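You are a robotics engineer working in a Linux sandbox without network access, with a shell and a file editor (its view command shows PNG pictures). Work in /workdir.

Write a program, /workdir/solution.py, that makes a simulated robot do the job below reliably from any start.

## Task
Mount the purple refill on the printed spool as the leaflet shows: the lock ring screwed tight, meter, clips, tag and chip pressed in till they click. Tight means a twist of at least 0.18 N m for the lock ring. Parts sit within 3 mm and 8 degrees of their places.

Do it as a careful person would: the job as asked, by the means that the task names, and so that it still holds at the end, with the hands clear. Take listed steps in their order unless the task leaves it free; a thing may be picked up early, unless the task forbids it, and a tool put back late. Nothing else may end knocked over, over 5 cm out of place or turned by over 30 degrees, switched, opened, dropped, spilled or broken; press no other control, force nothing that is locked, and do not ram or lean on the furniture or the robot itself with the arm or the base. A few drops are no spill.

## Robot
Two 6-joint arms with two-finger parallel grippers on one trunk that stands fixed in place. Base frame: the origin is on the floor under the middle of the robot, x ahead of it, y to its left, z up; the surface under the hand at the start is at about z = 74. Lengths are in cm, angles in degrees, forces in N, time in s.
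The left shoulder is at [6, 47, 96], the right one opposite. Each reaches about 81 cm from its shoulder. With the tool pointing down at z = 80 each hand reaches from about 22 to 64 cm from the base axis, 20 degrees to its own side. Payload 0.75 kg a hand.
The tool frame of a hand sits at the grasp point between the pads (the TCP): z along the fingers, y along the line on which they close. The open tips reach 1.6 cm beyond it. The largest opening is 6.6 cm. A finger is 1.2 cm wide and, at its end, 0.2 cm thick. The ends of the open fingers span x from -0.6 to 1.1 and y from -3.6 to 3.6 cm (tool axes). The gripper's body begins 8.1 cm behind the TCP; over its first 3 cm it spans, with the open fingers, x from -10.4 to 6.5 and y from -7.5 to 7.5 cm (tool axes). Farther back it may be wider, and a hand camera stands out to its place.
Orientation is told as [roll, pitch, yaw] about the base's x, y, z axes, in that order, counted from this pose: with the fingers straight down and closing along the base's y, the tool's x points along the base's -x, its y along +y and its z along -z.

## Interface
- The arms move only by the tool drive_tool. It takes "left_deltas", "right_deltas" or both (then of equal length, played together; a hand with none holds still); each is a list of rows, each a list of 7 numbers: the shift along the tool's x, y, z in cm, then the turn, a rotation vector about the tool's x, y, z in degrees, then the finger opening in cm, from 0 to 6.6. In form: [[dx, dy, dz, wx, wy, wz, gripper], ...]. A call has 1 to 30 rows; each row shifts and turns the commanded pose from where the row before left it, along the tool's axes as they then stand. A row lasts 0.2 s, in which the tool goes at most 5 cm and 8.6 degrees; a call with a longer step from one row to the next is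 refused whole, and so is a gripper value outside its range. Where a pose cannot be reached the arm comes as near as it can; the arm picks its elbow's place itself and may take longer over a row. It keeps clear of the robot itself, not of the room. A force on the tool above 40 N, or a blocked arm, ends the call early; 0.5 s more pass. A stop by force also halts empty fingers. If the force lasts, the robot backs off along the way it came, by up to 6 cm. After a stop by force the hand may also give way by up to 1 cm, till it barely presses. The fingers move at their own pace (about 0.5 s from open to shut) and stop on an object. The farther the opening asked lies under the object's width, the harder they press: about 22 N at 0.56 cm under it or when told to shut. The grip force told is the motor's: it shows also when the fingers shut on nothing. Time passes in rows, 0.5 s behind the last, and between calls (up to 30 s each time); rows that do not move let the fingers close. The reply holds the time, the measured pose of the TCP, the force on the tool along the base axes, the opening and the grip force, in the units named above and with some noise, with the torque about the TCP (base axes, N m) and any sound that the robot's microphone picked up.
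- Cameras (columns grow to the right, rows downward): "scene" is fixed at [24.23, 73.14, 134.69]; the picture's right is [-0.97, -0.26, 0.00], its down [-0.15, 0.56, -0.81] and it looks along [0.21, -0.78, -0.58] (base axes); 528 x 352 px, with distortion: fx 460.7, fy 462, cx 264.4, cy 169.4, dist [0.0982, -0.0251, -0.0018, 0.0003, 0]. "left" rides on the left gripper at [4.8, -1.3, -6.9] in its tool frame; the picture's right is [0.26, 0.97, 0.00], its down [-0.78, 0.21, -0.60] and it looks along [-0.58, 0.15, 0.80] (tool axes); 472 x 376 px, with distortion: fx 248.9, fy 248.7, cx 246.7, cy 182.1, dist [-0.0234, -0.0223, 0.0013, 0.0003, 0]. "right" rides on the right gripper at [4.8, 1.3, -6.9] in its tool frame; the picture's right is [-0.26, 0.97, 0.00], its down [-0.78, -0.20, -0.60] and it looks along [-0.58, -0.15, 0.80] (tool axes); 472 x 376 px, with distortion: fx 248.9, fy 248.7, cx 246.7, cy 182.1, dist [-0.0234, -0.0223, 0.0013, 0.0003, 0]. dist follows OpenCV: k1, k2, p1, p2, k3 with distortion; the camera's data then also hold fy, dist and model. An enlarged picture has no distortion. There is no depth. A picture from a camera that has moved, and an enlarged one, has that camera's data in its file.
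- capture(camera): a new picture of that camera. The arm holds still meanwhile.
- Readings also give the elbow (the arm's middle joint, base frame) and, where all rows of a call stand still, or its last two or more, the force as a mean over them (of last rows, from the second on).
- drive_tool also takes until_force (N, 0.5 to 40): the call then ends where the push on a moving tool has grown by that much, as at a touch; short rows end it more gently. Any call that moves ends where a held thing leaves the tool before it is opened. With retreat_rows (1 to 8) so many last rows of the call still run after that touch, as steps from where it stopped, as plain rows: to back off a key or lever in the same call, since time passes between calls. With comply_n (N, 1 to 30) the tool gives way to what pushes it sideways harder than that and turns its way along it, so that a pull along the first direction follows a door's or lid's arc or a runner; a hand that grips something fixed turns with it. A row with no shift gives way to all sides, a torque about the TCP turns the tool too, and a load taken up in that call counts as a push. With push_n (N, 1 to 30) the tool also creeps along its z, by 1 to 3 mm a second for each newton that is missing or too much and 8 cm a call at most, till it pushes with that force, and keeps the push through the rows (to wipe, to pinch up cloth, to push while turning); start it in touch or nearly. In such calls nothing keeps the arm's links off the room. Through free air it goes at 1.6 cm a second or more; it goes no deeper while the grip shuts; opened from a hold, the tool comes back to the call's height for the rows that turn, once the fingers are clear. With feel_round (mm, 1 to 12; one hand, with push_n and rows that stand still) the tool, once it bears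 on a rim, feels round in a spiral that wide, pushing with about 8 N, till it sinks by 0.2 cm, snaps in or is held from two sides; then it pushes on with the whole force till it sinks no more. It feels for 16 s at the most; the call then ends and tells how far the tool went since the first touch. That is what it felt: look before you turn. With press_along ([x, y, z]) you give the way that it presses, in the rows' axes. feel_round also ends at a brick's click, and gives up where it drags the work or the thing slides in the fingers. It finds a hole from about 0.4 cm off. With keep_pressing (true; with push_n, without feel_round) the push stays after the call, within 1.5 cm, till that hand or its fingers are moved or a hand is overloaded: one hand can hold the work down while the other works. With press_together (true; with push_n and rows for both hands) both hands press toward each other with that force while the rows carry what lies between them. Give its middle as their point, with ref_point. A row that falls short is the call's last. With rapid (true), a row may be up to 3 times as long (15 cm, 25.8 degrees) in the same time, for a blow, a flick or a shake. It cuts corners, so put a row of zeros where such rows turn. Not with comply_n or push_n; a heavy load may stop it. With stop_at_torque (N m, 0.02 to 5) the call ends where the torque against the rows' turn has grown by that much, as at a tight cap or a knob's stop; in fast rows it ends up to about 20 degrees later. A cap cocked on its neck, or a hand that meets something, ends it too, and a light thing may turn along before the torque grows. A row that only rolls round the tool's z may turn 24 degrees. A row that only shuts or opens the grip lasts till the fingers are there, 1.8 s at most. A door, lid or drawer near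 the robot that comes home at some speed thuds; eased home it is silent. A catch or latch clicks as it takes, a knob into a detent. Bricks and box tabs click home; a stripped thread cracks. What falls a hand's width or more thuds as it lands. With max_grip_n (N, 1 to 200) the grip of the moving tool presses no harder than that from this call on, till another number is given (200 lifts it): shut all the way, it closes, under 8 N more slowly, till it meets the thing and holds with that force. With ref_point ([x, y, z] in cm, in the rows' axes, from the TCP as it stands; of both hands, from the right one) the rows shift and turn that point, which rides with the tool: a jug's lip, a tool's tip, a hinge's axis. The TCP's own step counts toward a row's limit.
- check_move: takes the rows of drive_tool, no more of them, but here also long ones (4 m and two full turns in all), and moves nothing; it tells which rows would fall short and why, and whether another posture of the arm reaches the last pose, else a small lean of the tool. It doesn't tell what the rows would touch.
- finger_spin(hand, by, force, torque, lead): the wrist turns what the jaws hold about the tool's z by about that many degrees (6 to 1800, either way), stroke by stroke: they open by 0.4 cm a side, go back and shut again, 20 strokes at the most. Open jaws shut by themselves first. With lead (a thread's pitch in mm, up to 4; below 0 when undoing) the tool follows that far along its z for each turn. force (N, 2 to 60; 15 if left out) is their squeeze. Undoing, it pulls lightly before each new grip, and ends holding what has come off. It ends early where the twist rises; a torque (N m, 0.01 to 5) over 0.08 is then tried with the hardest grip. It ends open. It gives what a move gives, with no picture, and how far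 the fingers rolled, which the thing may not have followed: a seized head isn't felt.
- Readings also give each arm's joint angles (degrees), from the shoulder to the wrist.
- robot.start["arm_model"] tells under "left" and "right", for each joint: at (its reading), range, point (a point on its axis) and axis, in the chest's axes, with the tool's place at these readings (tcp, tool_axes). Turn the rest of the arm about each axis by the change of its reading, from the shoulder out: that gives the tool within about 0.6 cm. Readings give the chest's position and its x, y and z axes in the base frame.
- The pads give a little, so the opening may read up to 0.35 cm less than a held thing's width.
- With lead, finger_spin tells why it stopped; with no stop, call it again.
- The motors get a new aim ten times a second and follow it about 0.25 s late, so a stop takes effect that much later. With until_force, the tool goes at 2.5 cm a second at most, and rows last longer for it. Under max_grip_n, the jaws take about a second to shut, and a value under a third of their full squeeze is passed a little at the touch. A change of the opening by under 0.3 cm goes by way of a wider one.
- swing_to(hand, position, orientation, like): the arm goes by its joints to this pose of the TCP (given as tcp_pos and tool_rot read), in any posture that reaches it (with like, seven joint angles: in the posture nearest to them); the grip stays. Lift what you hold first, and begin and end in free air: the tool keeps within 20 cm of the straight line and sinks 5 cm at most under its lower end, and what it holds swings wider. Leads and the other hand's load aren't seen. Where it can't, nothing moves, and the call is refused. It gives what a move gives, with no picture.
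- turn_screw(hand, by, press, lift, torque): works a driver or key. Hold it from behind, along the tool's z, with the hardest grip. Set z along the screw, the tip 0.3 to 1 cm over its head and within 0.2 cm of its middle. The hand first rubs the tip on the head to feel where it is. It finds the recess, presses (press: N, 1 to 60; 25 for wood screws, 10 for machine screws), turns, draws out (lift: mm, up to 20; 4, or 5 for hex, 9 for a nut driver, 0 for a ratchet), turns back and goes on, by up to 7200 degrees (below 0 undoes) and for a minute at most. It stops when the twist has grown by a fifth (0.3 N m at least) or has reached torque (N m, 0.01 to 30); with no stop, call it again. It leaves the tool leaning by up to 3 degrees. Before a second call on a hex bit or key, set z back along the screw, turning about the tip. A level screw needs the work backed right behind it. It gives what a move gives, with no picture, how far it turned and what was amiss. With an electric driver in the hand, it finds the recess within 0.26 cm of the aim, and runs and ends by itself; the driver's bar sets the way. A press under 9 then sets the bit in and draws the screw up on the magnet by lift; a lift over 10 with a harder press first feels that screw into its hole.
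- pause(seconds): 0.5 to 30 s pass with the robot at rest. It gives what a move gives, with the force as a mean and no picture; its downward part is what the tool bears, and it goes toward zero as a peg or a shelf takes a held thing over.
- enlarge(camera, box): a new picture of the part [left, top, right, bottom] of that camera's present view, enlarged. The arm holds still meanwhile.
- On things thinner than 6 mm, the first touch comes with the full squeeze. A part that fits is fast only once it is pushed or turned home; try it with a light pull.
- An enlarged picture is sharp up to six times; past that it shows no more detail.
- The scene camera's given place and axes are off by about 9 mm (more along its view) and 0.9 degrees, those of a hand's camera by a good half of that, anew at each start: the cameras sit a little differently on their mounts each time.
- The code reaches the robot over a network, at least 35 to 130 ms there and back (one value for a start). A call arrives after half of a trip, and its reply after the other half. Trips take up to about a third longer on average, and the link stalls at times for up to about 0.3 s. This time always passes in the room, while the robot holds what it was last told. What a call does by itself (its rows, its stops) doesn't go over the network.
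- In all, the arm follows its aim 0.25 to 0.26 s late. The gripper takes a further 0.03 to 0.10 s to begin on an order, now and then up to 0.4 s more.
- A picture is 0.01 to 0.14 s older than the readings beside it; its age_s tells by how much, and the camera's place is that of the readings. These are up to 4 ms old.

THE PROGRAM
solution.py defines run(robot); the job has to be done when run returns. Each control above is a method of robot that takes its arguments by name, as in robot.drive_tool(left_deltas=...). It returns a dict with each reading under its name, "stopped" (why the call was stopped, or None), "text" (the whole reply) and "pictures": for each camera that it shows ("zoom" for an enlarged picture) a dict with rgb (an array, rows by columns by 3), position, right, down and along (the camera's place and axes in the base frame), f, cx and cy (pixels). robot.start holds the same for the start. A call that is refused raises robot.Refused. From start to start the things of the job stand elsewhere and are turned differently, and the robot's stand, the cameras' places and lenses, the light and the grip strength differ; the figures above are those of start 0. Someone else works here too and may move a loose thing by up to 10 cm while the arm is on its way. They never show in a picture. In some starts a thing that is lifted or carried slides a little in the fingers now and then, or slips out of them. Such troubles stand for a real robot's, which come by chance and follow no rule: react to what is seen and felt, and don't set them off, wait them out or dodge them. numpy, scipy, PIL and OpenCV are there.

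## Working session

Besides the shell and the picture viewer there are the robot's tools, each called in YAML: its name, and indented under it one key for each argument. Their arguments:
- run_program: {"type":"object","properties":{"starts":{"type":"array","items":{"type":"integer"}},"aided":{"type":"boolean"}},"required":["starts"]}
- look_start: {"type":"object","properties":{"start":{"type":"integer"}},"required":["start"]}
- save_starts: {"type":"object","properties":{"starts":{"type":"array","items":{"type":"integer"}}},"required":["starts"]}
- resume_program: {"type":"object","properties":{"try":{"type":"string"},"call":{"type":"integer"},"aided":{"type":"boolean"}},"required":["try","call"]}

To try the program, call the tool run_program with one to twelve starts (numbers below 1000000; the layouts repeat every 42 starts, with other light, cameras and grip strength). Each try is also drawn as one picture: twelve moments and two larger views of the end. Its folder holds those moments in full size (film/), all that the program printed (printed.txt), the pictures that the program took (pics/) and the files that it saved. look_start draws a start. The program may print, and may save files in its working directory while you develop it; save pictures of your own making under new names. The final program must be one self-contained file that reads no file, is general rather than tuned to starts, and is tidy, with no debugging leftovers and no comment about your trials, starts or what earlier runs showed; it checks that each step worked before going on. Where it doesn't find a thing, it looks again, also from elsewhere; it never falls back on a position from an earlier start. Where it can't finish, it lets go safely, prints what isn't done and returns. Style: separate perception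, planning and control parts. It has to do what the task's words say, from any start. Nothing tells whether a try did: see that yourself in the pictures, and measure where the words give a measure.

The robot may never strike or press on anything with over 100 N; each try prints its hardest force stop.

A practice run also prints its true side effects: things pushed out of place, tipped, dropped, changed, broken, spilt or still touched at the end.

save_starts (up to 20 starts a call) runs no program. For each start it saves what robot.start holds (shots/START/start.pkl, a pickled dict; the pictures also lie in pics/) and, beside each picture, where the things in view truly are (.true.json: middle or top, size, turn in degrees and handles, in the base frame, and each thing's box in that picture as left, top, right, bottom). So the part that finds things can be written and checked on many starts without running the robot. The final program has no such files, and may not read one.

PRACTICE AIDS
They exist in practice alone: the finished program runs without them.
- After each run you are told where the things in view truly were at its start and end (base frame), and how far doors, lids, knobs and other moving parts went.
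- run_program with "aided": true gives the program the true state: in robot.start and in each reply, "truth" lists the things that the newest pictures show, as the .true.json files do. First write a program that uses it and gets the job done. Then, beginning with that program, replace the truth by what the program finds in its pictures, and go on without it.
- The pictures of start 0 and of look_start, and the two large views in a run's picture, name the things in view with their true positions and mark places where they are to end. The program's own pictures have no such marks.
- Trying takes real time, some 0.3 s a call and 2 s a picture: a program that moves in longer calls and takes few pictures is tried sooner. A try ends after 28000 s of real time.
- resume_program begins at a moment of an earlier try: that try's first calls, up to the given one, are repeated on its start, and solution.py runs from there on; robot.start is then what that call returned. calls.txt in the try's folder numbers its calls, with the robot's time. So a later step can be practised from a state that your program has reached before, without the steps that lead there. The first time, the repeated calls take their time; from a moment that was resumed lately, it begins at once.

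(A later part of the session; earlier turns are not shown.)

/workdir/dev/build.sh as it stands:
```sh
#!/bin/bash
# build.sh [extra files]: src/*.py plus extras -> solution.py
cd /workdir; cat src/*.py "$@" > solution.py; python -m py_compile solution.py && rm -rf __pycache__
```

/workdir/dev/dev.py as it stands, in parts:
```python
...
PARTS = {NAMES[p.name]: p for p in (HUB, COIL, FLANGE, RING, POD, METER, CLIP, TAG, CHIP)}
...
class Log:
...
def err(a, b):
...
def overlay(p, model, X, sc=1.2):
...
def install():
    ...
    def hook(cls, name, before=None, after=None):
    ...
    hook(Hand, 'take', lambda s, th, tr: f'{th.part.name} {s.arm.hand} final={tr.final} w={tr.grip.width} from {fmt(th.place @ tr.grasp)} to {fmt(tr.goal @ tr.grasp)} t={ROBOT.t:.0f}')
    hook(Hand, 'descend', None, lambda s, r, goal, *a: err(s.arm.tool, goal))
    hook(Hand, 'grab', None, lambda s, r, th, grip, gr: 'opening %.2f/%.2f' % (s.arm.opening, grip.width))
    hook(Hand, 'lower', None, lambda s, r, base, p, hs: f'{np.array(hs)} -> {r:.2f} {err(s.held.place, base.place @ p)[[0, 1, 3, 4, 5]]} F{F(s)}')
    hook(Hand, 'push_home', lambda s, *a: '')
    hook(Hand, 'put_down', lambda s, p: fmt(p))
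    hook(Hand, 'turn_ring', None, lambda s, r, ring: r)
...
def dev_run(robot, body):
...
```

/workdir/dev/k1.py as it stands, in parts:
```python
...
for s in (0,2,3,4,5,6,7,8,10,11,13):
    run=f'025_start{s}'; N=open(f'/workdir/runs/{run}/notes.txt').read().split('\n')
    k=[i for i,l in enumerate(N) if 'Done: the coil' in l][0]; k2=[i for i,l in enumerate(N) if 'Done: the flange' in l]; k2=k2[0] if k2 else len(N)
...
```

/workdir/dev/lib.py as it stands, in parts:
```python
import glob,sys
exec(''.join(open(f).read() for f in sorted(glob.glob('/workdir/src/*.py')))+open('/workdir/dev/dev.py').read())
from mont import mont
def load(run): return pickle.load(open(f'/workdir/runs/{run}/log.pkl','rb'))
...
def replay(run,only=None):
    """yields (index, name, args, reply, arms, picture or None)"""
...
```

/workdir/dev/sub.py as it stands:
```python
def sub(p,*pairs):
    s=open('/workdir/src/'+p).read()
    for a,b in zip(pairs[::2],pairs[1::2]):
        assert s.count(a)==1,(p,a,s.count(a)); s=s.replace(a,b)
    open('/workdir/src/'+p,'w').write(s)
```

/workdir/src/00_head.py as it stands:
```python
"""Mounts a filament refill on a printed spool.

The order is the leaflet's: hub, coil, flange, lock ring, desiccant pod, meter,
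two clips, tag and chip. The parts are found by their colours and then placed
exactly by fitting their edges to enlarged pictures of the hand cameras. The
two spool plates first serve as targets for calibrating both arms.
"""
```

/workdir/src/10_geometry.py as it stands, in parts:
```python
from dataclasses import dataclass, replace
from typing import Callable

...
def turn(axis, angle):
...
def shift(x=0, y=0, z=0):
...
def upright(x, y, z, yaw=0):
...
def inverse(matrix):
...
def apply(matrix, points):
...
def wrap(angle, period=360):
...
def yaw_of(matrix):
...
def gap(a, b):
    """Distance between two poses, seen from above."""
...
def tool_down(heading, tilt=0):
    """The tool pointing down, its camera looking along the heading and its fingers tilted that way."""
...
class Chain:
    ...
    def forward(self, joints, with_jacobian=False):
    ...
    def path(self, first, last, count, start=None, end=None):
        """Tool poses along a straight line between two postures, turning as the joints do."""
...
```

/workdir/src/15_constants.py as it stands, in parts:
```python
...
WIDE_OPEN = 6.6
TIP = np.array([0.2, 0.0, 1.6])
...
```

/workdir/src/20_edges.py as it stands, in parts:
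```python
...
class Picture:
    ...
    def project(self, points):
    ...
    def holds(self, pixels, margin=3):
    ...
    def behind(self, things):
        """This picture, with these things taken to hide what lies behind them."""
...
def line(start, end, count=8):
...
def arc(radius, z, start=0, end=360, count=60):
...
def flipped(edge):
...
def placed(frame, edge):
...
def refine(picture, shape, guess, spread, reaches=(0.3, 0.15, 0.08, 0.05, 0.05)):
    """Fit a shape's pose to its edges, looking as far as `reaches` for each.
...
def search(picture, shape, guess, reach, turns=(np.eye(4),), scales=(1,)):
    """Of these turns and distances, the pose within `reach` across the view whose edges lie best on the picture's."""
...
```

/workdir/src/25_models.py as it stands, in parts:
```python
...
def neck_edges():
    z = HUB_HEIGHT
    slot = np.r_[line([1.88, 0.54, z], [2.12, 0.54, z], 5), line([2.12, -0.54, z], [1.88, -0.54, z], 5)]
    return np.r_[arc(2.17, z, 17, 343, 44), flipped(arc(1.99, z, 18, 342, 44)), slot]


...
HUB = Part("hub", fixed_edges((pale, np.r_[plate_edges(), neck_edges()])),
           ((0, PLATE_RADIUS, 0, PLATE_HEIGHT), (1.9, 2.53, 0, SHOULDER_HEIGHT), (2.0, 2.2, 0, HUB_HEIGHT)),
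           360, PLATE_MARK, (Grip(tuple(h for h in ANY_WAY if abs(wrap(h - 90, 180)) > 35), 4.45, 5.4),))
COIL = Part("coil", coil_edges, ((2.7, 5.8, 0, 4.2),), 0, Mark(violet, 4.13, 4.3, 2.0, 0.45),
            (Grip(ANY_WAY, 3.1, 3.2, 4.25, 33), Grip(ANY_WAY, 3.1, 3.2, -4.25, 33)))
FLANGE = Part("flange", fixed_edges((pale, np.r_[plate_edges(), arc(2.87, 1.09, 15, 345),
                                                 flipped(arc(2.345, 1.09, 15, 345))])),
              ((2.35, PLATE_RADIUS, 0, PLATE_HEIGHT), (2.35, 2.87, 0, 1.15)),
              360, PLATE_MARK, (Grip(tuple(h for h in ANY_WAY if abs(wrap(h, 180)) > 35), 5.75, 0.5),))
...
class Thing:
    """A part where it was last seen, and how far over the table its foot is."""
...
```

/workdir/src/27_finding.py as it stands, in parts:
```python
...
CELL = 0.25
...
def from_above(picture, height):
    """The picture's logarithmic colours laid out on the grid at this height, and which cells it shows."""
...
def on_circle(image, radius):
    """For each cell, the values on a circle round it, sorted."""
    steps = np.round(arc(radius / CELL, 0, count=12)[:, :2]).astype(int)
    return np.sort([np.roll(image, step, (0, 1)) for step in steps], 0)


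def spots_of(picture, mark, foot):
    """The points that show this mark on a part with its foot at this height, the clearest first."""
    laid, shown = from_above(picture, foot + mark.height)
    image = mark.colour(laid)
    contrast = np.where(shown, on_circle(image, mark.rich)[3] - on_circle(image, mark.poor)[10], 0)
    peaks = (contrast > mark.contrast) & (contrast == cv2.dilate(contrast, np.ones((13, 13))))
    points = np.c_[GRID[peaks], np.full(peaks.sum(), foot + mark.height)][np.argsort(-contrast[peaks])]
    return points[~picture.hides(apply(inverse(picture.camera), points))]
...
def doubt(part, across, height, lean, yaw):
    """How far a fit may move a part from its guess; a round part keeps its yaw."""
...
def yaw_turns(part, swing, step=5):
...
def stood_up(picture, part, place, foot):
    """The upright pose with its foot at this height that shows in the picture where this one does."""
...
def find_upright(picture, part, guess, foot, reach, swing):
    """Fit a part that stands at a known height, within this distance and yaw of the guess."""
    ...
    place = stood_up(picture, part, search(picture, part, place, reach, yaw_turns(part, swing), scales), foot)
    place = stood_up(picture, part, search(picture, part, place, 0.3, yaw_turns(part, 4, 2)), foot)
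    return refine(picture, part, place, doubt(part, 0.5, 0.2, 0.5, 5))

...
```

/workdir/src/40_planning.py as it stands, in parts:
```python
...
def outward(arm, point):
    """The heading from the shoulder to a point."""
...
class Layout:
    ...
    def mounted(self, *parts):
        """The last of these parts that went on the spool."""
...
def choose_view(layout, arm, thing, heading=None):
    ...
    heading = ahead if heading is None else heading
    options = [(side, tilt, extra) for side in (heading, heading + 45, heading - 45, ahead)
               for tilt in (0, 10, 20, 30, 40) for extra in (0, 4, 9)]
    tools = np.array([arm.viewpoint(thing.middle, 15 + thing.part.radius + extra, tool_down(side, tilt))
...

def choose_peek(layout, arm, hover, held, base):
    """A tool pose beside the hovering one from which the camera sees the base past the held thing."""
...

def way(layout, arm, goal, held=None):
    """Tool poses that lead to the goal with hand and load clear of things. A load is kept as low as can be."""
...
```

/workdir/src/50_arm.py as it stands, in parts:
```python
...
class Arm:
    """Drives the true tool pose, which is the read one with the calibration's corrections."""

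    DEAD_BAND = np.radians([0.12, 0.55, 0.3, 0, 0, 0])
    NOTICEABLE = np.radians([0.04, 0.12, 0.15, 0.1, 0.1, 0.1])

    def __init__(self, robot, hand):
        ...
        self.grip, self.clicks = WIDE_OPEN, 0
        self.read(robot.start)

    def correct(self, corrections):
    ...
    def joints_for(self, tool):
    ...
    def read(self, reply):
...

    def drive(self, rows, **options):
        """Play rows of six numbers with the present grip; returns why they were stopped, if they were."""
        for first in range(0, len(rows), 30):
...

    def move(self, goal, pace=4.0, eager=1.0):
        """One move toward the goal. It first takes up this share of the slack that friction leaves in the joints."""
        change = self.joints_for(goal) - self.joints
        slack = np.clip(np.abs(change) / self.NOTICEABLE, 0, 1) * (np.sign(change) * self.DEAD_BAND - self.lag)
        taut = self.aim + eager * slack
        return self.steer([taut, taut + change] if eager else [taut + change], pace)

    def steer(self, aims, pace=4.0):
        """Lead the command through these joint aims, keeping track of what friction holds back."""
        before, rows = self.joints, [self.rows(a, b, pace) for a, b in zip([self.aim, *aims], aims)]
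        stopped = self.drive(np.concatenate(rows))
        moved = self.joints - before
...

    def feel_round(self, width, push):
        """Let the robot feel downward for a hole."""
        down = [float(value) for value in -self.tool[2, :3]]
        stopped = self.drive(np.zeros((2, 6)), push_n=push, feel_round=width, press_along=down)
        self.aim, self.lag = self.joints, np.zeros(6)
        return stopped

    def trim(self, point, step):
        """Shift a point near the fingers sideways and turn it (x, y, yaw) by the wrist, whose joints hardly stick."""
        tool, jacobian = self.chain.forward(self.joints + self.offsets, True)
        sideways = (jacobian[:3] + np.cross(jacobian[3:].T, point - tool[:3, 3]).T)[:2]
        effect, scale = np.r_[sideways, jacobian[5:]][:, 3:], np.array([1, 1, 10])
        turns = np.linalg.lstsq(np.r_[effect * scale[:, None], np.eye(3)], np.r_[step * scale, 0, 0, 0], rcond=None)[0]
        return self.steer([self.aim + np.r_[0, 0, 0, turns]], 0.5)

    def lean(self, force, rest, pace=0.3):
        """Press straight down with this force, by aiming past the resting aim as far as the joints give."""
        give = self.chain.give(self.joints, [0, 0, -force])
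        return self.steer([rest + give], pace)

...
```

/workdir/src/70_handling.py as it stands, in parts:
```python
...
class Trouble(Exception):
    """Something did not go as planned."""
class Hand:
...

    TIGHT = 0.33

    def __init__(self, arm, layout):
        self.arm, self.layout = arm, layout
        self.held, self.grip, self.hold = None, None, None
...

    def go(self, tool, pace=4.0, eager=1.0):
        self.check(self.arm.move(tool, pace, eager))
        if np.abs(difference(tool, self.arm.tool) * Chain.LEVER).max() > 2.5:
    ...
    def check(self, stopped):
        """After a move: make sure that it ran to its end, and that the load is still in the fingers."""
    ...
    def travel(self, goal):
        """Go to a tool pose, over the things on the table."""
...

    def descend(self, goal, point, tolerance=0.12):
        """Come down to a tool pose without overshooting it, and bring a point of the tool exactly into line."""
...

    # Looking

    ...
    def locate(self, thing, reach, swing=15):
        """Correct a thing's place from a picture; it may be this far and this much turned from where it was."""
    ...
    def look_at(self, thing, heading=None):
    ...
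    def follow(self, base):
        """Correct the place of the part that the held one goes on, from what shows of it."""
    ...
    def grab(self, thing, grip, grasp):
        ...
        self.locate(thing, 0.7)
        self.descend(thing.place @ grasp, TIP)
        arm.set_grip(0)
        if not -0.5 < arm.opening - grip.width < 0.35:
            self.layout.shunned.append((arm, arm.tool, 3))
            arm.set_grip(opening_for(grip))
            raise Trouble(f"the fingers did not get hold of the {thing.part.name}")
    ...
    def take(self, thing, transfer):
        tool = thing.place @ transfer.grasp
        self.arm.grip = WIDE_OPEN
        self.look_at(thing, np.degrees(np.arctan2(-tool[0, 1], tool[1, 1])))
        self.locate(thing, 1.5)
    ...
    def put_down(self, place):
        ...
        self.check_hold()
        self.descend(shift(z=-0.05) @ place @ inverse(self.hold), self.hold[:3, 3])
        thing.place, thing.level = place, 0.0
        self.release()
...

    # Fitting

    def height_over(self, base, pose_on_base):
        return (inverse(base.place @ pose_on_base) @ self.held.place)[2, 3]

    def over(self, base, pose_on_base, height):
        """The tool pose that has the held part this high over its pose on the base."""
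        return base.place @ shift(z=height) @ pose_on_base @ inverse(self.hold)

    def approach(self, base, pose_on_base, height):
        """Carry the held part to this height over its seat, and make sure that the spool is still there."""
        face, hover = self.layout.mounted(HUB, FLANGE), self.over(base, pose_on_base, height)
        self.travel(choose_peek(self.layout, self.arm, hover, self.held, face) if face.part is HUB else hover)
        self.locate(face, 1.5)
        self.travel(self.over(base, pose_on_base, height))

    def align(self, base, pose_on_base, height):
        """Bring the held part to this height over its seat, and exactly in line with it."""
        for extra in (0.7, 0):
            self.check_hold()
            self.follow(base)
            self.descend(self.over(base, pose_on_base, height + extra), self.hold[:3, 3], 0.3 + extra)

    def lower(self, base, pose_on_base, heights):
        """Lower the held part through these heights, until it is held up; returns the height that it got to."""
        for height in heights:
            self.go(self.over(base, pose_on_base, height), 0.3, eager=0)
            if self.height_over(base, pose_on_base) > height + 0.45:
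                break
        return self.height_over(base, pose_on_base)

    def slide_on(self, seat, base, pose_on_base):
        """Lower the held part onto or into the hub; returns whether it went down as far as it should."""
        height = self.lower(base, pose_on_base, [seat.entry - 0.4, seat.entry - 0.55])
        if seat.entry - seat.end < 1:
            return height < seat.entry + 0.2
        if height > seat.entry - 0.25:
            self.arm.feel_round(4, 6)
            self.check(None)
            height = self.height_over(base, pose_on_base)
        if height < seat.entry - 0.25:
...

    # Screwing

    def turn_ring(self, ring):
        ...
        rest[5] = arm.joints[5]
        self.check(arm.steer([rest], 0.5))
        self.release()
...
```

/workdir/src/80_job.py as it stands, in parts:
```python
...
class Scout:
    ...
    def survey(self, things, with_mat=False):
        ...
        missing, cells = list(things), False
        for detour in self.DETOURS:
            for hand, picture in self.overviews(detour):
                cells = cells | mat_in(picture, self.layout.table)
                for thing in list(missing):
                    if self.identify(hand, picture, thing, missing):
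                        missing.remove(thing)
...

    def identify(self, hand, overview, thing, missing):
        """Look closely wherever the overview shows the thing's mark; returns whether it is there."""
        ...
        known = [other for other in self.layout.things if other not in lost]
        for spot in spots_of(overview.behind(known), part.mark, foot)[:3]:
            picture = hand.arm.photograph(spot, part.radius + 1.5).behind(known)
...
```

View /tmp/m.jpg

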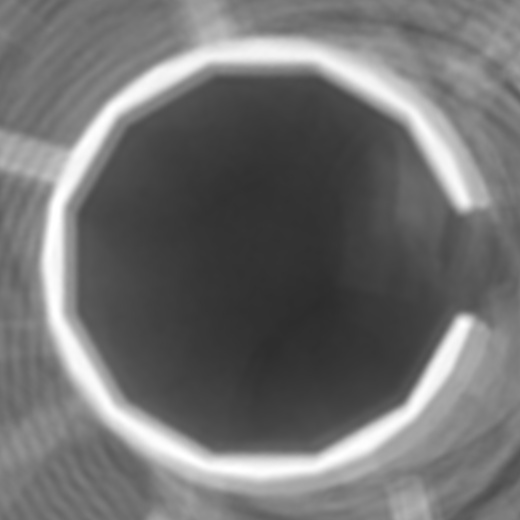

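```bash
cd /workdir && python - <<'E'
import sys; sys.path.insert(0,'dev')
from sub import sub
sub('25_models.py','''    slot = np.r_[line([1.88, 0.54, z], [2.12, 0.54, z], 5), line([2.12, -0.54, z], [1.88, -0.54, z], 5)]
    return np.r_[arc(2.17, z, 17, 343, 44), flipped(arc(1.99, z, 18, 342, 44)), slot]
''','''    slot = np.r_[line([1.95, 0.53, z], [2.13, 0.53, z], 10), line([2.13, -0.53, z], [1.95, -0.53, z], 10)]
    bore = [placed(turn("z", angle), line([1.97, 0.55, z], [1.97, -0.55, z], 4)) for angle in range(30, 360, 30)]
    return np.concatenate([arc(2.19, z, 17, 343, 44), slot, *bore])
''')
E
cat > dev/k3.py <<'E'
from k1 import *
rng=np.random.default_rng(0)
for swing in (15,180):
  res=[]
  for run,i,p,X,dy in out:
    p.behind([Thing(COIL,X@shift(z=.35))]); e=[]
    for k in range(4):
        G=X@shift(*rng.normal(0,.2,2))@turn('z',rng.uniform(-1,1)*min(swing,170)*.8)
        f=find_upright(p,HUB,G,X[2,3],2.0,swing); e.append(wrap(yaw_of(f.place)-yaw_of(X)))
    res.append(e); 
  print(swing,' '.join('%s:%s'%(o[0][9:],np.array(e).round(0).astype(int)) for o,e in zip(out,res)))
E
cd dev && python k3.py
```

```text
15 0:[0 0 0 0] 2:[-1 -1 -1 -1] 2:[-1 -1 -1 -1] 3:[1 1 1 1] 4:[-1 -1 -1 -1] 5:[0 0 0 0] 6:[3 0 0 0] 7:[0 0 0 0] 7:[0 0 0 0] 7:[0 1 1 0] 7:[0 0 1 0] 7:[1 1 1 1] 7:[0 1 1 1] 8:[0 0 0 0] 8:[1 1 1 1] 8:[1 1 1 1] 8:[1 1 1 1] 8:[0 0 0 0] 8:[1 1 1 1] 10:[0 0 0 0] 10:[0 0 0 0] 11:[1 0 0 0] 13:[0 0 0 0]
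180 0:[0 2 0 0] 2:[-1 -1 -1 -1] 2:[-1 -1 -1 -1] 3:[1 1 1 1] 4:[-1 -1 -1 -1] 5:[0 0 0 0] 6:[3 0 3 0] 7:[0 0 0 0] 7:[0 0 0 0] 7:[0 0 1 0] 7:[0 0 0 0] 7:[1 1 1 1] 7:[1 1 1 1] 8:[0 0 0 0] 8:[1 1 1 1] 8:[1 1 1 1] 8:[1 1 1 1] 8:[0 0 0 0] 8:[1 1 1 1] 10:[0 0 0 0] 10:[0 0 0 0] 11:[0 0 0 0] 13:[0 0 0 0]
```

```bash
cd /workdir && python - <<'E'
import sys; sys.path.insert(0,'dev')
from sub import sub
sub('50_arm.py','''    DEAD_BAND = np.radians([0.12, 0.55, 0.3, 0, 0, 0])
    NOTICEABLE = np.radians([0.04, 0.12, 0.15, 0.1, 0.1, 0.1])
''','''    DEAD_BAND = np.radians([0.08, 0.62, 0.38, 0.17, 0.25, 0.08])
    NOTICEABLE = np.radians([0.04, 0.12, 0.2, 0.2, 0.15, 0.1])
    WOBBLE = np.outer(np.repeat([-1.7, 1.5, -1.35, 1.2, -1.05, 0.9, -0.7], 2), DEAD_BAND * [1, 1, -1, 1, -1, 1])
''','''    def move(self, goal, pace=4.0, eager=1.0):
        """One move toward the goal. It first takes up this share of the slack that friction leaves in the joints."""
        change = self.joints_for(goal) - self.joints
        slack = np.clip(np.abs(change) / self.NOTICEABLE, 0, 1) * (np.sign(change) * self.DEAD_BAND - self.lag)
        taut = self.aim + eager * slack
        return self.steer([taut, taut + change] if eager else [taut + change], pace)

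    def steer(self, aims, pace=4.0):
        """Lead the command through these joint aims, keeping track of what friction holds back."""
        before, rows = self.joints, [self.rows(a, b, pace) for a, b in zip([self.aim, *aims], aims)]
''','''    def move(self, goal, pace=4.0):
        """One move toward the goal. It first takes up the slack that friction leaves in the joints."""
        change = self.joints_for(goal) - self.joints
        slack = np.clip(np.abs(change) / self.NOTICEABLE, 0, 1) * (np.sign(change) * self.DEAD_BAND - self.lag)
        return self.steer([(self.aim + slack, 4.0), (self.aim + slack + change, pace)])

    def settle(self, goal):
        """Move to a goal close by, with a dying wobble of the aim that shakes the joints free of their friction."""
        aim = self.aim - self.lag + self.joints_for(goal) - self.joints
        stopped = self.steer([(aim, 0.6), *((aim + swing, 4.0) for swing in self.WOBBLE), (aim, 4.0)])
        self.lag = self.lag * bool(stopped)
        return stopped

    def steer(self, legs):
        """Lead the command along these legs (joint aim, pace), keeping track of what friction holds back."""
        aims, paces = zip(*legs)
        before, rows = self.joints, list(map(self.rows, [self.aim, *aims], aims, paces))
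''','''    def trim(self, point, step):
        """Shift a point near the fingers sideways and turn it (x, y, yaw) by the wrist, whose joints hardly stick."""
        tool, jacobian = self.chain.forward(self.joints + self.offsets, True)
        sideways = (jacobian[:3] + np.cross(jacobian[3:].T, point - tool[:3, 3]).T)[:2]
        effect, scale = np.r_[sideways, jacobian[5:]][:, 3:], np.array([1, 1, 10])
        turns = np.linalg.lstsq(np.r_[effect * scale[:, None], np.eye(3)], np.r_[step * scale, 0, 0, 0], rcond=None)[0]
        return self.steer([self.aim + np.r_[0, 0, 0, turns]], 0.5)

''','','self.steer([rest + give], pace)','self.steer([(rest + give, pace)])')
E
cat > dev/x1.py <<'E'
def body(robot):
    rng=np.random.default_rng(0); W=lambda s:sys.stdout.write(s+'\n')
    for hand,places in (('left',((44,14,10),(36,30,0),(48,6,18))),('right',((40,-10,10),))):
      arm=Arm(robot,hand)
      for x,y,tilt in places:
        base=shift(x,y,86)@tool_down(outward(arm,np.array([x,y,0])),tilt); r=(base[:2,3]-arm.chain.shoulder[:2]); R=np.linalg.norm(r); r/=R
        arm.move(shift(z=10)@base); E=[[] for _ in range(5)]
        def rec(k,goal): e=apply(arm.tool,TIP)-apply(goal,TIP); E[k].append([e[:2]@r,e[:2]@[-r[1],r[0]],e[2]])
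        for k in range(5):
            goal=shift(*rng.uniform(-.3,.3,3))@base
            arm.move(shift(*rng.uniform(-1,1,2),3)@goal); arm.move(shift(z=1)@goal,0.6); rec(0,shift(z=1)@goal)
            arm.settle(goal); rec(1,goal); arm.settle(goal); rec(2,goal)
            arm.move(shift(z=-0.5)@goal,0.25); rec(3,shift(z=-.5)@goal)
        W(f'{hand} R{R:.0f} '+' | '.join(f'{np.mean(e,0)}±{np.std(e,0)}'.replace('  ',' ') for e in E[:4]))
      arm.move(shift(28,38*np.sign(arm.chain.shoulder[1]),100)@tool_down(0))
def run(robot): dev_run(robot, body)
E
dev/build.sh dev/dev.py dev/x1.py
```

```text
(no output)
```

run_program:
  starts: [2,6]

```text
start 2: the program ran to its end; ended at 256 s after 106 calls; force stops 0; side effects: none; picture: runs/027_start2/film.png
truly, at the start (base frame, cm): spool hub middle [39.0, 1.2, 77.5], turned -90.0 degrees; refill coil middle [47.7, 21.0, 76.1], turned 34.0 degrees; spool flange middle [47.2, -16.8, 74.6], turned 4.0 degrees; desiccant pod middle [32.9, -17.7, 76.8], turned -81.0 degrees; lock ring middle [24.0, -6.0, 74.6], turned -111.0 degrees; humidity meter middle [27.1, 12.8, 74.8], turned 82.0 degrees; filament clip middle [27.3, 19.8, 74.6], turned 164.0 degrees; filament clip middle [32.5, 21.8, 74.6], turned 42.0 degrees; material tag middle [24.5, -20.2, 74.6], turned -111.0 degrees; colour chip middle [55.1, -4.9, 74.6], turned 128.0 degrees; blue pulley middle [37.0, 33.0, 74.8], turned 90.0 degrees; folded blue t-shirt middle [55.0, -44.8, 77.1], turned -89.0 degrees; leaflet middle [71.5, 0.4, 87.3], turned -78.0 degrees; folded blue t-shirt middle [55.8, -44.3, 75.0], turned -91.0 degrees; brown mailer right inner wall middle [32.3, 42.9, 74.1], turned to -0.0 degrees (shut 90.0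, open 0.0)
truly, at the end (base frame, cm): spool hub middle [39.0, 1.2, 77.5], turned -90.0 degrees; refill coil middle [47.7, 21.0, 76.1], turned 34.0 degrees; spool flange middle [47.2, -16.8, 74.6], turned 4.0 degrees; desiccant pod middle [32.9, -17.7, 76.8], turned -81.0 degrees; lock ring middle [24.0, -6.0, 74.6], turned -111.0 degrees; humidity meter middle [27.1, 12.8, 74.8], turned 82.0 degrees; filament clip middle [27.3, 19.8, 74.6], turned 164.0 degrees; filament clip middle [32.5, 21.8, 74.6], turned 42.0 degrees; material tag middle [24.5, -20.2, 74.6], turned -111.0 degrees; colour chip middle [55.1, -4.9, 74.6], turned 128.0 degrees; brown mailer right inner wall middle [32.3, 42.9, 74.1], turned to -0.0 degrees (shut 90.0, open 0.0); blue pulley middle [37.0, 33.0, 74.8], turned 90.0 degrees; brown mailer right wall top middle [32.3, 46.2, 74.1], turned to -0.0 degrees (shut 90.0, open 0.0); brown mailer right outer wall middle [32.3, 49.6, 74.1], turned to -0.0 degrees (shut 90.0, open 0.0); brown mailer right front ear middle [24.2, 50.8, 74.1], turned to -0.0 degrees (shut 90.0, open 0.0); brown mailer right back ear middle [40.3, 50.8, 74.1], turned to 0.0 degrees (shut 90.0, open 0.0)
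truly, parts that move: brown mailer right inner wall turns from 90 (shut) to 0 (open) degrees: -0 at the start, -0 to -0 on the way, -0 at the end; brown mailer right wall top turns from 90 (shut) to 0 (open) degrees: -0 at the start, -0 to -0 on the way, -0 at the end; brown mailer right back ear turns from 90 (shut) to 0 (open) degrees: 0 at the start, 0 to 0 on the way, 0 at the end; brown mailer right outer wall turns from 90 (shut) to 0 (open) degrees: -0 at the start, -0 to -0 on the way, -0 at the end; brown mailer right front ear turns from 90 (shut) to 0 (open) degrees: -0 at the start, -0 to -0 on the way, -0 at the end
left R50 [ 0.06 -0.11 0.25]±[0.1 0.15 0.23] | [-0.06 0.03 -0.17]±[0.09 0.08 0.08] | [-0.03 -0.04 -0.04]±[0.04 0.04 0.08] | [ 0.08 -0.01 0.17]±[0.08 0.05 0.13]
left R34 [0.08 0.06 0.09]±[0.06 0.14 0.07] | [-0.06 -0.03 -0.03]±[0.06 0.11 0.07] | [-0.02 -0.02 -0.02]±[0.04 0.05 0.06] | [ 0.06 -0.05 0.04]±[0.05 0.03 0.08]
left R59 [ 0.12 -0.11 0.28]±[0.07 0.16 0.28] | [-0.04 0.06 0.01]±[0.05 0.12 0.24] | [ 0.03 -0.02 0.05]±[0.04 0.03 0.05] | [0.01 0.04 0.14]±[0.06 0.1 0.13]
right R50 [0.04 0.02 0.06]±[0.09 0.09 0.24] | [-0.02 -0.09 0.02]±[0.05 0.08 0.17] | [-0.02 -0.  -0.02]±[0.04 0.05 0.08] | [0.03 0.  0.13]±[0.05 0.05 0.15]
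t=256 calls=106

start 6: the program ran to its end; ended at 248 s after 106 calls; force stops 0; side effects: none; picture: runs/027_start6/film.png
truly, at the start (base frame, cm): spool hub middle [51.4, 11.8, 77.5], turned -84.0 degrees; refill coil middle [48.7, 30.4, 76.1], turned 139.0 degrees; spool flange middle [49.5, -8.9, 74.6], turned -134.0 degrees; desiccant pod middle [31.0, 19.7, 76.8], turned 84.0 degrees; lock ring middle [30.4, 12.6, 74.6], turned -99.0 degrees; humidity meter middle [29.8, 33.8, 74.8], turned -127.0 degrees; filament clip middle [39.8, 5.7, 74.6], turned 156.0 degrees; filament clip middle [25.8, 19.7, 74.6], turned 156.0 degrees; material tag middle [32.6, 2.2, 74.6], turned -30.0 degrees; colour chip middle [32.2, -11.8, 74.6], turned -14.0 degrees; blue pulley middle [42.0, 43.0, 74.8], turned 90.0 degrees; folded blue t-shirt middle [60.0, -34.8, 77.1], turned -89.0 degrees
truly, at the end (base frame, cm): spool hub middle [57.5, 8.4, 77.5], turned -79.0 degrees; refill coil middle [48.7, 30.4, 76.1], turned 139.0 degrees; spool flange middle [49.5, -8.9, 74.6], turned -134.0 degrees; desiccant pod middle [31.0, 19.7, 76.8], turned 84.0 degrees; lock ring middle [30.4, 12.6, 74.6], turned -99.0 degrees; humidity meter middle [29.8, 33.8, 74.8], turned -127.0 degrees; filament clip middle [39.8, 5.7, 74.6], turned 156.0 degrees; filament clip middle [25.8, 19.7, 74.6], turned 156.0 degrees; material tag middle [32.6, 2.2, 74.6], turned -30.0 degrees; colour chip middle [32.2, -11.8, 74.6], turned -14.0 degrees; blue pulley middle [42.0, 43.0, 74.8], turned 90.0 degrees; brown mailer right inner wall middle [37.3, 52.9, 74.1], turned to -0.0 degrees (shut 90.0, open 0.0); brown mailer right wall top middle [37.3, 56.2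, 74.1], turned to -0.0 degrees (shut 90.0, open 0.0); brown mailer right front ear middle [29.2, 60.8, 74.1], turned to -0.0 degrees (shut 90.0, open 0.0); brown mailer right outer wall middle [37.3, 59.6, 74.1], turned to -0.0 degrees (shut 90.0, open 0.0); brown mailer right back ear middle [45.4, 60.8, 74.1], turned to 0.0 degrees (shut 90.0, open 0.0)
truly, parts that move: brown mailer right inner wall turns from 90 (shut) to 0 (open) degrees: -0 at the start, -0 to -0 on the way, -0 at the end; brown mailer right wall top turns from 90 (shut) to 0 (open) degrees: -0 at the start, -0 to -0 on the way, -0 at the end; brown mailer right outer wall turns from 90 (shut) to 0 (open) degrees: -0 at the start, -0 to -0 on the way, -0 at the end; brown mailer right front ear turns from 90 (shut) to 0 (open) degrees: -0 at the start, -0 to -0 on the way, -0 at the end; brown mailer right back ear turns from 90 (shut) to 0 (open) degrees: 0 at the start, 0 to 0 on the way, 0 at the end
left R50 [ 0.06 -0.06 0.22]±[0.11 0.09 0.17] | [-0.08 0.02 -0.28]±[0.1 0.14 0.06] | [ 0.02 -0.03 0.02]±[0.06 0.09 0.13] | [0.02 0.  0.14]±[0.09 0.05 0.06]
left R34 [-0.04 -0.05 0.01]±[0.06 0.08 0.07] | [ 0.  -0.03 -0.02]±[0.08 0.06 0.09] | [-0.01 0.05 -0.02]±[0.06 0.08 0.15] | [ 0.08 -0.04 0.01]±[0.04 0.08 0.07]
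left R59 [ 0.05 -0.11 0.23]±[0.08 0.12 0.23] | [-0.18 0.03 -0.01]±[0.12 0.11 0.26] | [0.09 0.01 0.06]±[0.08 0.05 0.28] | [0.06 0.01 0.05]±[0.04 0.03 0.11]
right R50 [ 0.03 -0.07 0.13]±[0.04 0.12 0.27] | [ 0.  0.03 -0.01]±[0.13 0.08 0.18] | [-0.02 0.01 -0.02]±[0.06 0.03 0.1 ] | [0.05 0.04 0.11]±[0.08 0.04 0.06]
t=248 calls=106
```

```bash
cd /workdir && python - <<'E'
import sys,re; sys.path.insert(0,'dev')
from sub import sub
sub('50_arm.py','''    DEAD_BAND = np.radians([0.08, 0.62, 0.38, 0.17, 0.25, 0.08])
''','''    DEAD_BAND = np.radians([0.08, 0.67, 0.38, 0.16, 0.21, 0.08])
''','''np.repeat([-1.7, 1.5, -1.35, 1.2, -1.05, 0.9, -0.7], 2), DEAD_BAND * [1, 1, -1, 1, -1, 1])''',
'''np.repeat([-1.7, 1.5, -1.35, 1.2, -1.05, 0.9, -0.7], 2), np.radians([0.08, 0.62, -0.38, 0.17, -0.25, 0.08]))''',
'''    def feel_round(self, width, push):
        """Let the robot feel downward for a hole."""
        down = [float(value) for value in -self.tool[2, :3]]
        stopped = self.drive(np.zeros((2, 6)), push_n=push, feel_round=width, press_along=down)
        self.aim, self.lag = self.joints, np.zeros(6)
        return stopped

''','','def drive(self, rows, **options):','def drive(self, rows):',', **options)\n            self.read',')\n            self.read')
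s=open('src/70_handling.py').read()
a=s.index('    def descend('); b=s.index('    # Looking')
s=s[:a]+'''    def descend(self, goal, point, tolerance):
        """Come down to a tool pose, and bring a point of the tool to within this distance of its place."""
        arm = self.arm
        if arm.tool[2, 3] > goal[2, 3] + 0.9:
            self.go(shift(z=0.6) @ goal, 0.6)
        for _ in range(3):
            self.check(arm.settle(goal))
            if np.linalg.norm((apply(goal, point) - apply(arm.tool, point)) * [1, 1, 0.6]) < tolerance:
                break

'''+s[b:]
a=s.index('    # Fitting'); b=s.index('    # Screwing')
s=s[:a]+'''    # Fitting

    def off_seat(self, base, pose_on_base):
        """How far the held part is beside its pose on the base, and how far over it."""
        x, y, height = (inverse(base.place @ pose_on_base) @ self.held.place)[:3, 3]
        return np.hypot(x, y), height

    def over(self, base, pose_on_base, height):
        """The tool pose that has the held part this high over its pose on the base."""
        return base.place @ shift(z=height) @ pose_on_base @ inverse(self.hold)

    def approach(self, base, pose_on_base, height):
        """Carry the held part to this height over its seat, and make sure that the spool is still there."""
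        self.travel(self.over(base, pose_on_base, height))
        self.check_hold()
        self.locate(self.layout.mounted(HUB, FLANGE), 0.8, 0)

    def align(self, base, pose_on_base, height):
        """Bring the held part to this height over its seat, and exactly in line with it."""
        self.check_hold()
        self.follow(base)
        self.descend(self.over(base, pose_on_base, height), self.hold[:3, 3], 0.11)

    def lower(self, base, pose_on_base, end):
        """Lower the held part in short steps to this height, or until it is held up."""
        start = self.off_seat(base, pose_on_base)[1]
        for height in np.linspace(start, end, int(abs(start - end) / 1.1) + 2)[1:]:
            goal = self.over(base, pose_on_base, height)
            self.go(goal, 0.25)
            if self.off_seat(base, pose_on_base)[1] > height + 0.25:
                self.check(self.arm.settle(goal))
            if self.off_seat(base, pose_on_base)[1] > height + 0.35:
                break

    def has_entered(self, seat, base, pose_on_base, depth):
        beside, height = self.off_seat(base, pose_on_base)
        return beside < 0.3 and height < seat.entry - depth

    def slide_on(self, seat, base, pose_on_base):
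        """Lower the held part onto or into the hub; returns whether it went down as far as it should."""
        self.lower(base, pose_on_base, seat.entry - 0.55)
        if not self.has_entered(seat, base, pose_on_base, 0.23):
            return False
        if seat.end < seat.entry - 1:
            self.lower(base, pose_on_base, seat.end)
        return self.off_seat(base, pose_on_base)[1] < seat.end + 0.45

    def press_in(self, seat, base, pose_on_base):
        """Press the held part onto its seat harder and harder; returns whether it clicked."""
        arm, clicks = self.arm, self.arm.clicks
        self.lower(base, pose_on_base, 0)
        rest = arm.aim
        for force in (6, 11, 16, 22):
            if arm.clicks == clicks and (force < 12 or self.has_entered(seat, base, pose_on_base, 0.15)):
                self.check(arm.lean(force, rest))
        if arm.aim is not rest:
            self.check(arm.steer([(rest, 0.3)]))
        return arm.clicks > clicks

    def mount(self, seat, base, pose_on_base):
        """Put the held part on its seat and let go of it. If it catches on the rim, try again a hair to the side."""
        self.approach(base, pose_on_base, seat.entry + 1.6)
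        self.descend(self.over(base, pose_on_base, seat.entry + 0.7), self.hold[:3, 3], np.inf)
        for nudge in self.NUDGES:
            aim = shift(*apply(turn("z", outward(self.arm, base.middle) - yaw_of(base.place)), nudge)) @ pose_on_base
            self.align(base, aim, seat.entry + 0.45)
            if (self.press_in if seat.clicks else self.slide_on)(seat, base, aim):
                return self.release()
            self.go(self.over(base, pose_on_base, seat.entry + 1.2), 0.5)
        raise Trouble(f"the {seat.part.name} does not go on")

'''+s[b:]
open('src/70_handling.py','w').write(s)
sub('70_handling.py','''    TIGHT = 0.33
''','''    TIGHT = 0.33
    # outward from the shoulder, and across
    NUDGES = ((0, 0, 0), (0, 0, 0), (-0.12, 0, 0), (0, 0.12, 0), (0, -0.12, 0), (0.12, 0, 0))
''','''    def go(self, tool, pace=4.0, eager=1.0):
        self.check(self.arm.move(tool, pace, eager))''','''    def go(self, tool, pace=4.0):
        self.check(self.arm.move(tool, pace))''',
'self.descend(thing.place @ grasp, TIP)','self.descend(thing.place @ grasp, TIP, 0.17)',
'''            self.layout.shunned.append((arm, arm.tool, 3))
''','',
'''        self.arm.grip = WIDE_OPEN
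        self.look_at(thing, np''','''        self.layout.shunned.append((self.arm, tool, 3))
        self.arm.grip = WIDE_OPEN
        self.look_at(thing, np''',
'inverse(self.hold), self.hold[:3, 3])\n        thing.place, thing.level','inverse(self.hold), self.hold[:3, 3], 0.25)\n        thing.place, thing.level',
'self.check(arm.steer([rest], 0.5))','self.check(arm.steer([(rest, 0.5)]))')
sub('27_finding.py','''    place = stood_up(picture, part, search(picture, part, place, 0.3, yaw_turns(part, 4, 2)), foot)
    return refine(picture, part, place, doubt(part, 0.5, 0.2, 0.5, 5))''','''    place = stood_up(picture, part, search(picture, part, place, 0.3, yaw_turns(part, min(swing, 4), 2)), foot)
    return refine(picture, part, place, doubt(part, 0.5, 0.2, 0.5, np.clip(swing, 0.5, 5)))''',
'''    """For each cell, the values on a circle round it, sorted."""
    steps = np.round(arc(radius / CELL, 0, count=12)[:, :2]).astype(int)
    return np.sort([np.roll(image, step, (0, 1)) for step in steps], 0)
''','''    """For each cell, the values on a circle round it."""
    steps = np.round(arc(radius / CELL, 0, count=12)[:, :2]).astype(int)
    return np.array([np.roll(image, step, (0, 1)) for step in steps])
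''','''def spots_of(picture, mark, foot):
    """The points that show this mark on a part with its foot at this height, the clearest first."""
    laid, shown = from_above(picture, foot + mark.height)
    image = mark.colour(laid)
    contrast = np.where(shown, on_circle(image, mark.rich)[3] - on_circle(image, mark.poor)[10], 0)
    peaks = (contrast > mark.contrast) & (contrast == cv2.dilate(contrast, np.ones((13, 13))))
''','''def spots_of(picture, mark, foot, faint):
    """The points that show a mark on a part with its foot at this height, the clearest first.

    A faint mark need only show weakly, or to some sides, as on a part that lies off the mat.
    """
    laid, shown = from_above(picture, foot + mark.height)
    rich, poor = (on_circle(mark.colour(laid), radius) / mark.contrast for radius in (mark.rich, mark.poor))
    contrast = shown * (3 * np.tanh(rich - poor).mean(0) if faint else np.sort(rich, 0)[3] - np.sort(poor, 0)[10])
    peaks = (contrast > 1) & (contrast == cv2.dilate(contrast, np.ones((13, 13))))
''')
s=open('src/40_planning.py').read()
a=s.index('def choose_peek('); b=s.index('def way(')
open('src/40_planning.py','w').write(s[:a]+s[b:])
sub('40_planning.py','''    options = [(side, tilt, extra) for side in (heading, heading + 45, heading - 45, ahead)
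               for tilt in (0, 10, 20, 30, 40) for extra in (0, 4, 9)]''','''    options = [(side, tilt, extra) for side in (*(heading + np.arange(0, 360, 45)), ahead)
               for tilt in (0, 10, 20, 30, 40, -12, -24) for extra in (0, 4, 9)]''')
sub('80_job.py','self.identify(hand, picture, thing, missing):','self.identify(hand, picture, thing, missing, faint=detour is not self.DETOURS[0]):',
'def identify(self, hand, overview, thing, missing):','def identify(self, hand, overview, thing, missing, faint):',
'spots_of(overview.behind(known), part.mark, foot)[:3]','spots_of(overview.behind(known), part.mark, foot, faint)[:3]')
s=open('dev/dev.py').read()
s=s.replace('''lambda s, r, base, p, hs: f'{np.array(hs)} -> {r:.2f} {err(s.held.place, base.place @ p)[[0, 1, 3, 4, 5]]} F{F(s)}')''','''lambda s, r, base, p, h: f'{h:.2f} -> {s.off_seat(base, p)[1]:.2f} {err(s.held.place, base.place @ p)[[0, 1, 3, 4, 5]]} F{F(s)}')''')
s=s.replace("    hook(Hand, 'push_home', lambda s, *a: '')\n","    hook(Hand, 'slide_on', None, lambda s, r, *a: r); hook(Hand, 'press_in', None, lambda s, r, *a: r)\n")
s=s.replace("lambda s, r, goal, *a: err(s.arm.tool, goal))","lambda s, r, goal, pt, *a: apply(s.arm.tool, pt) - apply(goal, pt))")
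open('dev/dev.py','w').write(s)
E
cat > dev/k4.py <<'E'
import sys; sys.path.insert(0,'/workdir/dev')
from lib import *
# faint spots: rank of the true thing
run=sys.argv[1]; L=load(run); n=0
for i,n_,k,r,arms,p in replay(run,only=set(range(45))):
    if p is None or k['box'][2]-k['box'][0]<470: continue
    row=[]
    for t in r['truth']:
        if t['name'] in PARTS:
            part=PARTS[t['name']]
            if not p.holds(p.project(t['centre']),15): continue
            o=''
            for faint in (0,1):
                S=spots_of(p,part.mark,74,faint); d=np.hypot(*(S[:,:2]-t['centre'][:2]).T) if len(S) else np.array([99])
                o+='%s/%d,'%(d.argmin()+1 if d.min()<3.5 else '-',len(S))
            row.append(part.name+':'+o)
    print(i,*row)
E
python dev/k4.py 025_start12
```

```text
3 hub:1/1,1/68, coil:1/1,1/10, flange:-/1,9/68, pod:1/2,1/62, lock ring:1/1,1/31, meter:1/3,1/91, clip:-/2,-/32, clip:1/2,1/32, tag:2/2,2/78, chip:1/2,1/28,
6 hub:1/1,1/38, coil:1/1,1/13, clip:1/1,1/21,
8 hub:1/1,1/20, coil:1/1,1/9,
10 hub:-/0,-/47, coil:-/0,2/13, pod:-/0,3/52, lock ring:1/1,1/36, meter:-/0,-/65, clip:1/1,1/13, tag:-/0,-/58,
13 hub:-/0,25/54, coil:-/0,-/7, flange:-/0,1/54, pod:1/1,1/57, lock ring:-/0,-/23, clip:1/1,1/19, tag:-/1,-/67, chip:1/1,1/18,
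15 hub:1/1,7/46, clip:1/2,1/21,
18 hub:-/0,-/42, coil:1/1,1/14, pod:-/0,1/38, lock ring:1/1,1/25, meter:1/3,1/57, clip:1/1,1/19, tag:2/2,2/55,
20 coil:1/1,1/14,
22
24 coil:1/1,1/8, meter:-/0,7/38,
27 hub:1/1,1/76, coil:1/1,1/15, flange:-/1,4/76, pod:-/0,-/65, lock ring:1/1,1/40, meter:-/1,-/92, clip:1/3,1/29, clip:-/3,-/29, tag:1/1,1/83, chip:1/1,1/36,
29 hub:1/1,1/40, coil:-/0,-/8, meter:2/2,2/62, clip:1/4,1/16, tag:1/3,1/48,
32 hub:-/0,4/63, coil:1/1,1/10, flange:-/0,-/63, pod:1/1,1/57, lock ring:1/1,1/31, meter:1/4,1/68, clip:1/3,1/26, tag:2/3,2/60, chip:-/0,-/28,
34 hub:1/1,1/48, flange:-/1,3/48, clip:-/0,-/27, chip:1/1,1/17,
36 hub:-/0,-/45, coil:1/1,1/8, pod:-/0,3/44, lock ring:1/1,1/25, meter:2/2,2/59, clip:-/0,-/28, tag:1/2,1/55, chip:-/0,1/30,
38 hub:1/1,1/79, coil:1/1,1/13, flange:-/1,-/79, pod:-/0,-/66, lock ring:-/0,-/32, meter:2/2,2/107, clip:-/1,-/31, clip:1/1,1/31, tag:1/2,1/96, chip:-/0,-/41,
41 flange:-/0,1/41, lock ring:1/1,1/22, clip:1/3,1/15, chip:1/1,1/19,
43 clip:1/2,1/8,
```

```bash
cd /workdir && python - <<'E'
import sys; sys.path.insert(0,'dev')
from sub import sub
sub('80_job.py','''        for detour in self.DETOURS:
            for hand, picture in self.overviews(detour):''','''        for faint, detour in product((False, True), self.DETOURS):
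            for hand, picture in self.overviews(detour):''','faint=detour is not self.DETOURS[0]','faint')
sub('00_head.py','from typing','from itertools import product\nfrom typing')
E
cat > dev/k5.py <<'E'
import sys; sys.path.insert(0,'/workdir/dev')
from lib import *
import re
rng=np.random.default_rng(0); ims=[]
for s in (0,2,3,4,5,6,7,8,10,11,13):
    run=f'025_start{s}'; N=open(f'/workdir/runs/{run}/notes.txt').read().split('\n'); seen=set(); row=[]
    for a,l in zip(N,N[1:]):
        P=r' s(\S+) c(\S+) \((\S+) (\S+) (\S+) y(\S+) .*y(-?\d+) tilt'
        m=re.match(r'#(\d+) +follow hub'+P,l); h=re.match(r'#(\d+) +check_hold (coil|flange)'+P,a)
        if not(m and h) or h[2] in seen: continue
        seen.add(h[2]); X=upright(*map(float,m.group(4,5,6)),float(m[7])-float(m[8])); H=upright(*map(float,h.group(5,6,7,8)))
        for j,n,k,r,arms,p in replay(run,only={int(m[1])}):
            p.behind([Thing(COIL,H)] if h[2]=='coil' else [Thing(COIL,X@shift(z=.35)),Thing(FLANGE,H)])
            F=[find_upright(p,HUB,X@shift(*rng.normal(0,.3,2)),X[2,3],0.8,0) for _ in range(3)]
            B=[find_upright(p,HUB,X@turn('z',rng.uniform(0,360))@shift(rng.uniform(1.5,4)),X[2,3],0.8,0) for _ in range(4)]
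            row.append(f'{h[2]} c{F[0].coverage:.2f} '+' '.join('%.2f(%.2f)'%(f.support,gap(f.place,X)) for f in F)+' bad '+' '.join('%.2f'%f.support for f in B))
            if len(ims)<6: ims.append(overlay(p,HUB,F[0].place,1.0))
    print(s,' | '.join(row))
cv2.imwrite('/tmp/m.jpg',np.vstack([np.hstack(ims[:3]),np.hstack(ims[3:])]))
E
python dev/k5.py
```

```text
0 coil c0.21 0.46(0.09) 0.40(0.11) 0.49(0.13) bad 0.12 0.10 0.06 0.11 | flange c0.11 0.52(0.09) 0.45(0.11) 0.52(0.12) bad 0.00 0.00 0.15 0.00
2 coil c0.17 0.54(0.01) 0.54(0.01) 0.51(0.01) bad 0.06 0.14 0.05 0.07 | flange c0.12 0.52(0.08) 0.52(0.07) 0.59(0.08) bad 0.33 0.00 0.11 0.11
3 coil c0.13 0.71(0.02) 0.77(0.02) 0.81(0.01) bad 0.08 0.05 0.13 0.08 | flange c0.09 0.38(0.15) 0.53(0.16) 0.50(0.17) bad 0.00 0.00 0.11 0.23
4 coil c0.23 0.19(0.73) 0.16(0.60) 0.21(0.49) bad 0.12 0.12 0.06 0.09 | flange c0.12 0.70(0.06) 0.75(0.06) 0.75(0.06) bad 0.15 0.33 0.15 0.11
5 coil c0.16 0.53(0.01) 0.61(0.03) 0.51(0.00) bad 0.02 0.05 0.03 0.10 | flange c0.12 0.63(0.04) 0.53(0.09) 0.51(0.11) bad 0.31 0.24 0.25 0.19
6 coil c0.21 0.43(0.31) 0.55(0.01) 0.55(0.01) bad 0.14 0.37 0.19 0.00 | flange c0.16 0.63(0.08) 0.67(0.10) 0.58(0.10) bad 0.27 0.09 0.00 0.00
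7 coil c0.00 0.00(1.18) 0.00(0.88) 0.00(0.68) bad 0.00 0.00 0.10 0.10 | flange c0.16 0.56(0.02) 0.61(0.03) 0.58(0.03) bad 0.03 0.58 0.18 0.00
8 coil c0.17 0.66(0.01) 0.68(0.01) 0.69(0.01) bad 0.11 0.21 0.14 0.50 | flange c0.12 0.80(0.05) 0.78(0.07) 0.84(0.06) bad 0.15 0.16 0.07 0.06
10 coil c0.20 0.68(0.01) 0.68(0.01) 0.68(0.01) bad 0.64 0.04 0.13 0.11 | flange c0.11 0.70(0.05) 0.70(0.04) 0.67(0.04) bad 0.28 0.35 0.00 0.08
11 coil c0.22 0.30(0.90) 0.20(0.23) 0.31(0.27) bad 0.00 0.04 0.05 0.12 | flange c0.08 0.47(0.19) 0.63(0.18) 0.47(0.08) bad 0.17 0.00 0.18 0.07
13 coil c0.16 0.26(0.74) 0.44(0.01) 0.40(0.01) bad 0.05 0.08 0.07 0.20 | flange c0.17 0.58(0.05) 0.52(0.04) 0.55(0.04) bad 0.00 0.00 0.00 0.25Traceback (most recent call last):
  File "<stdin>", line 6, in <module>
  File "/workdir/dev/sub.py", line 4, in sub
    assert s.count(a)==1,(p,a,s.count(a)); s=s.replace(a,b)
           ^^^^^^^^^^^^^
AssertionError: ('00_head.py', 'from typing', 0)
```

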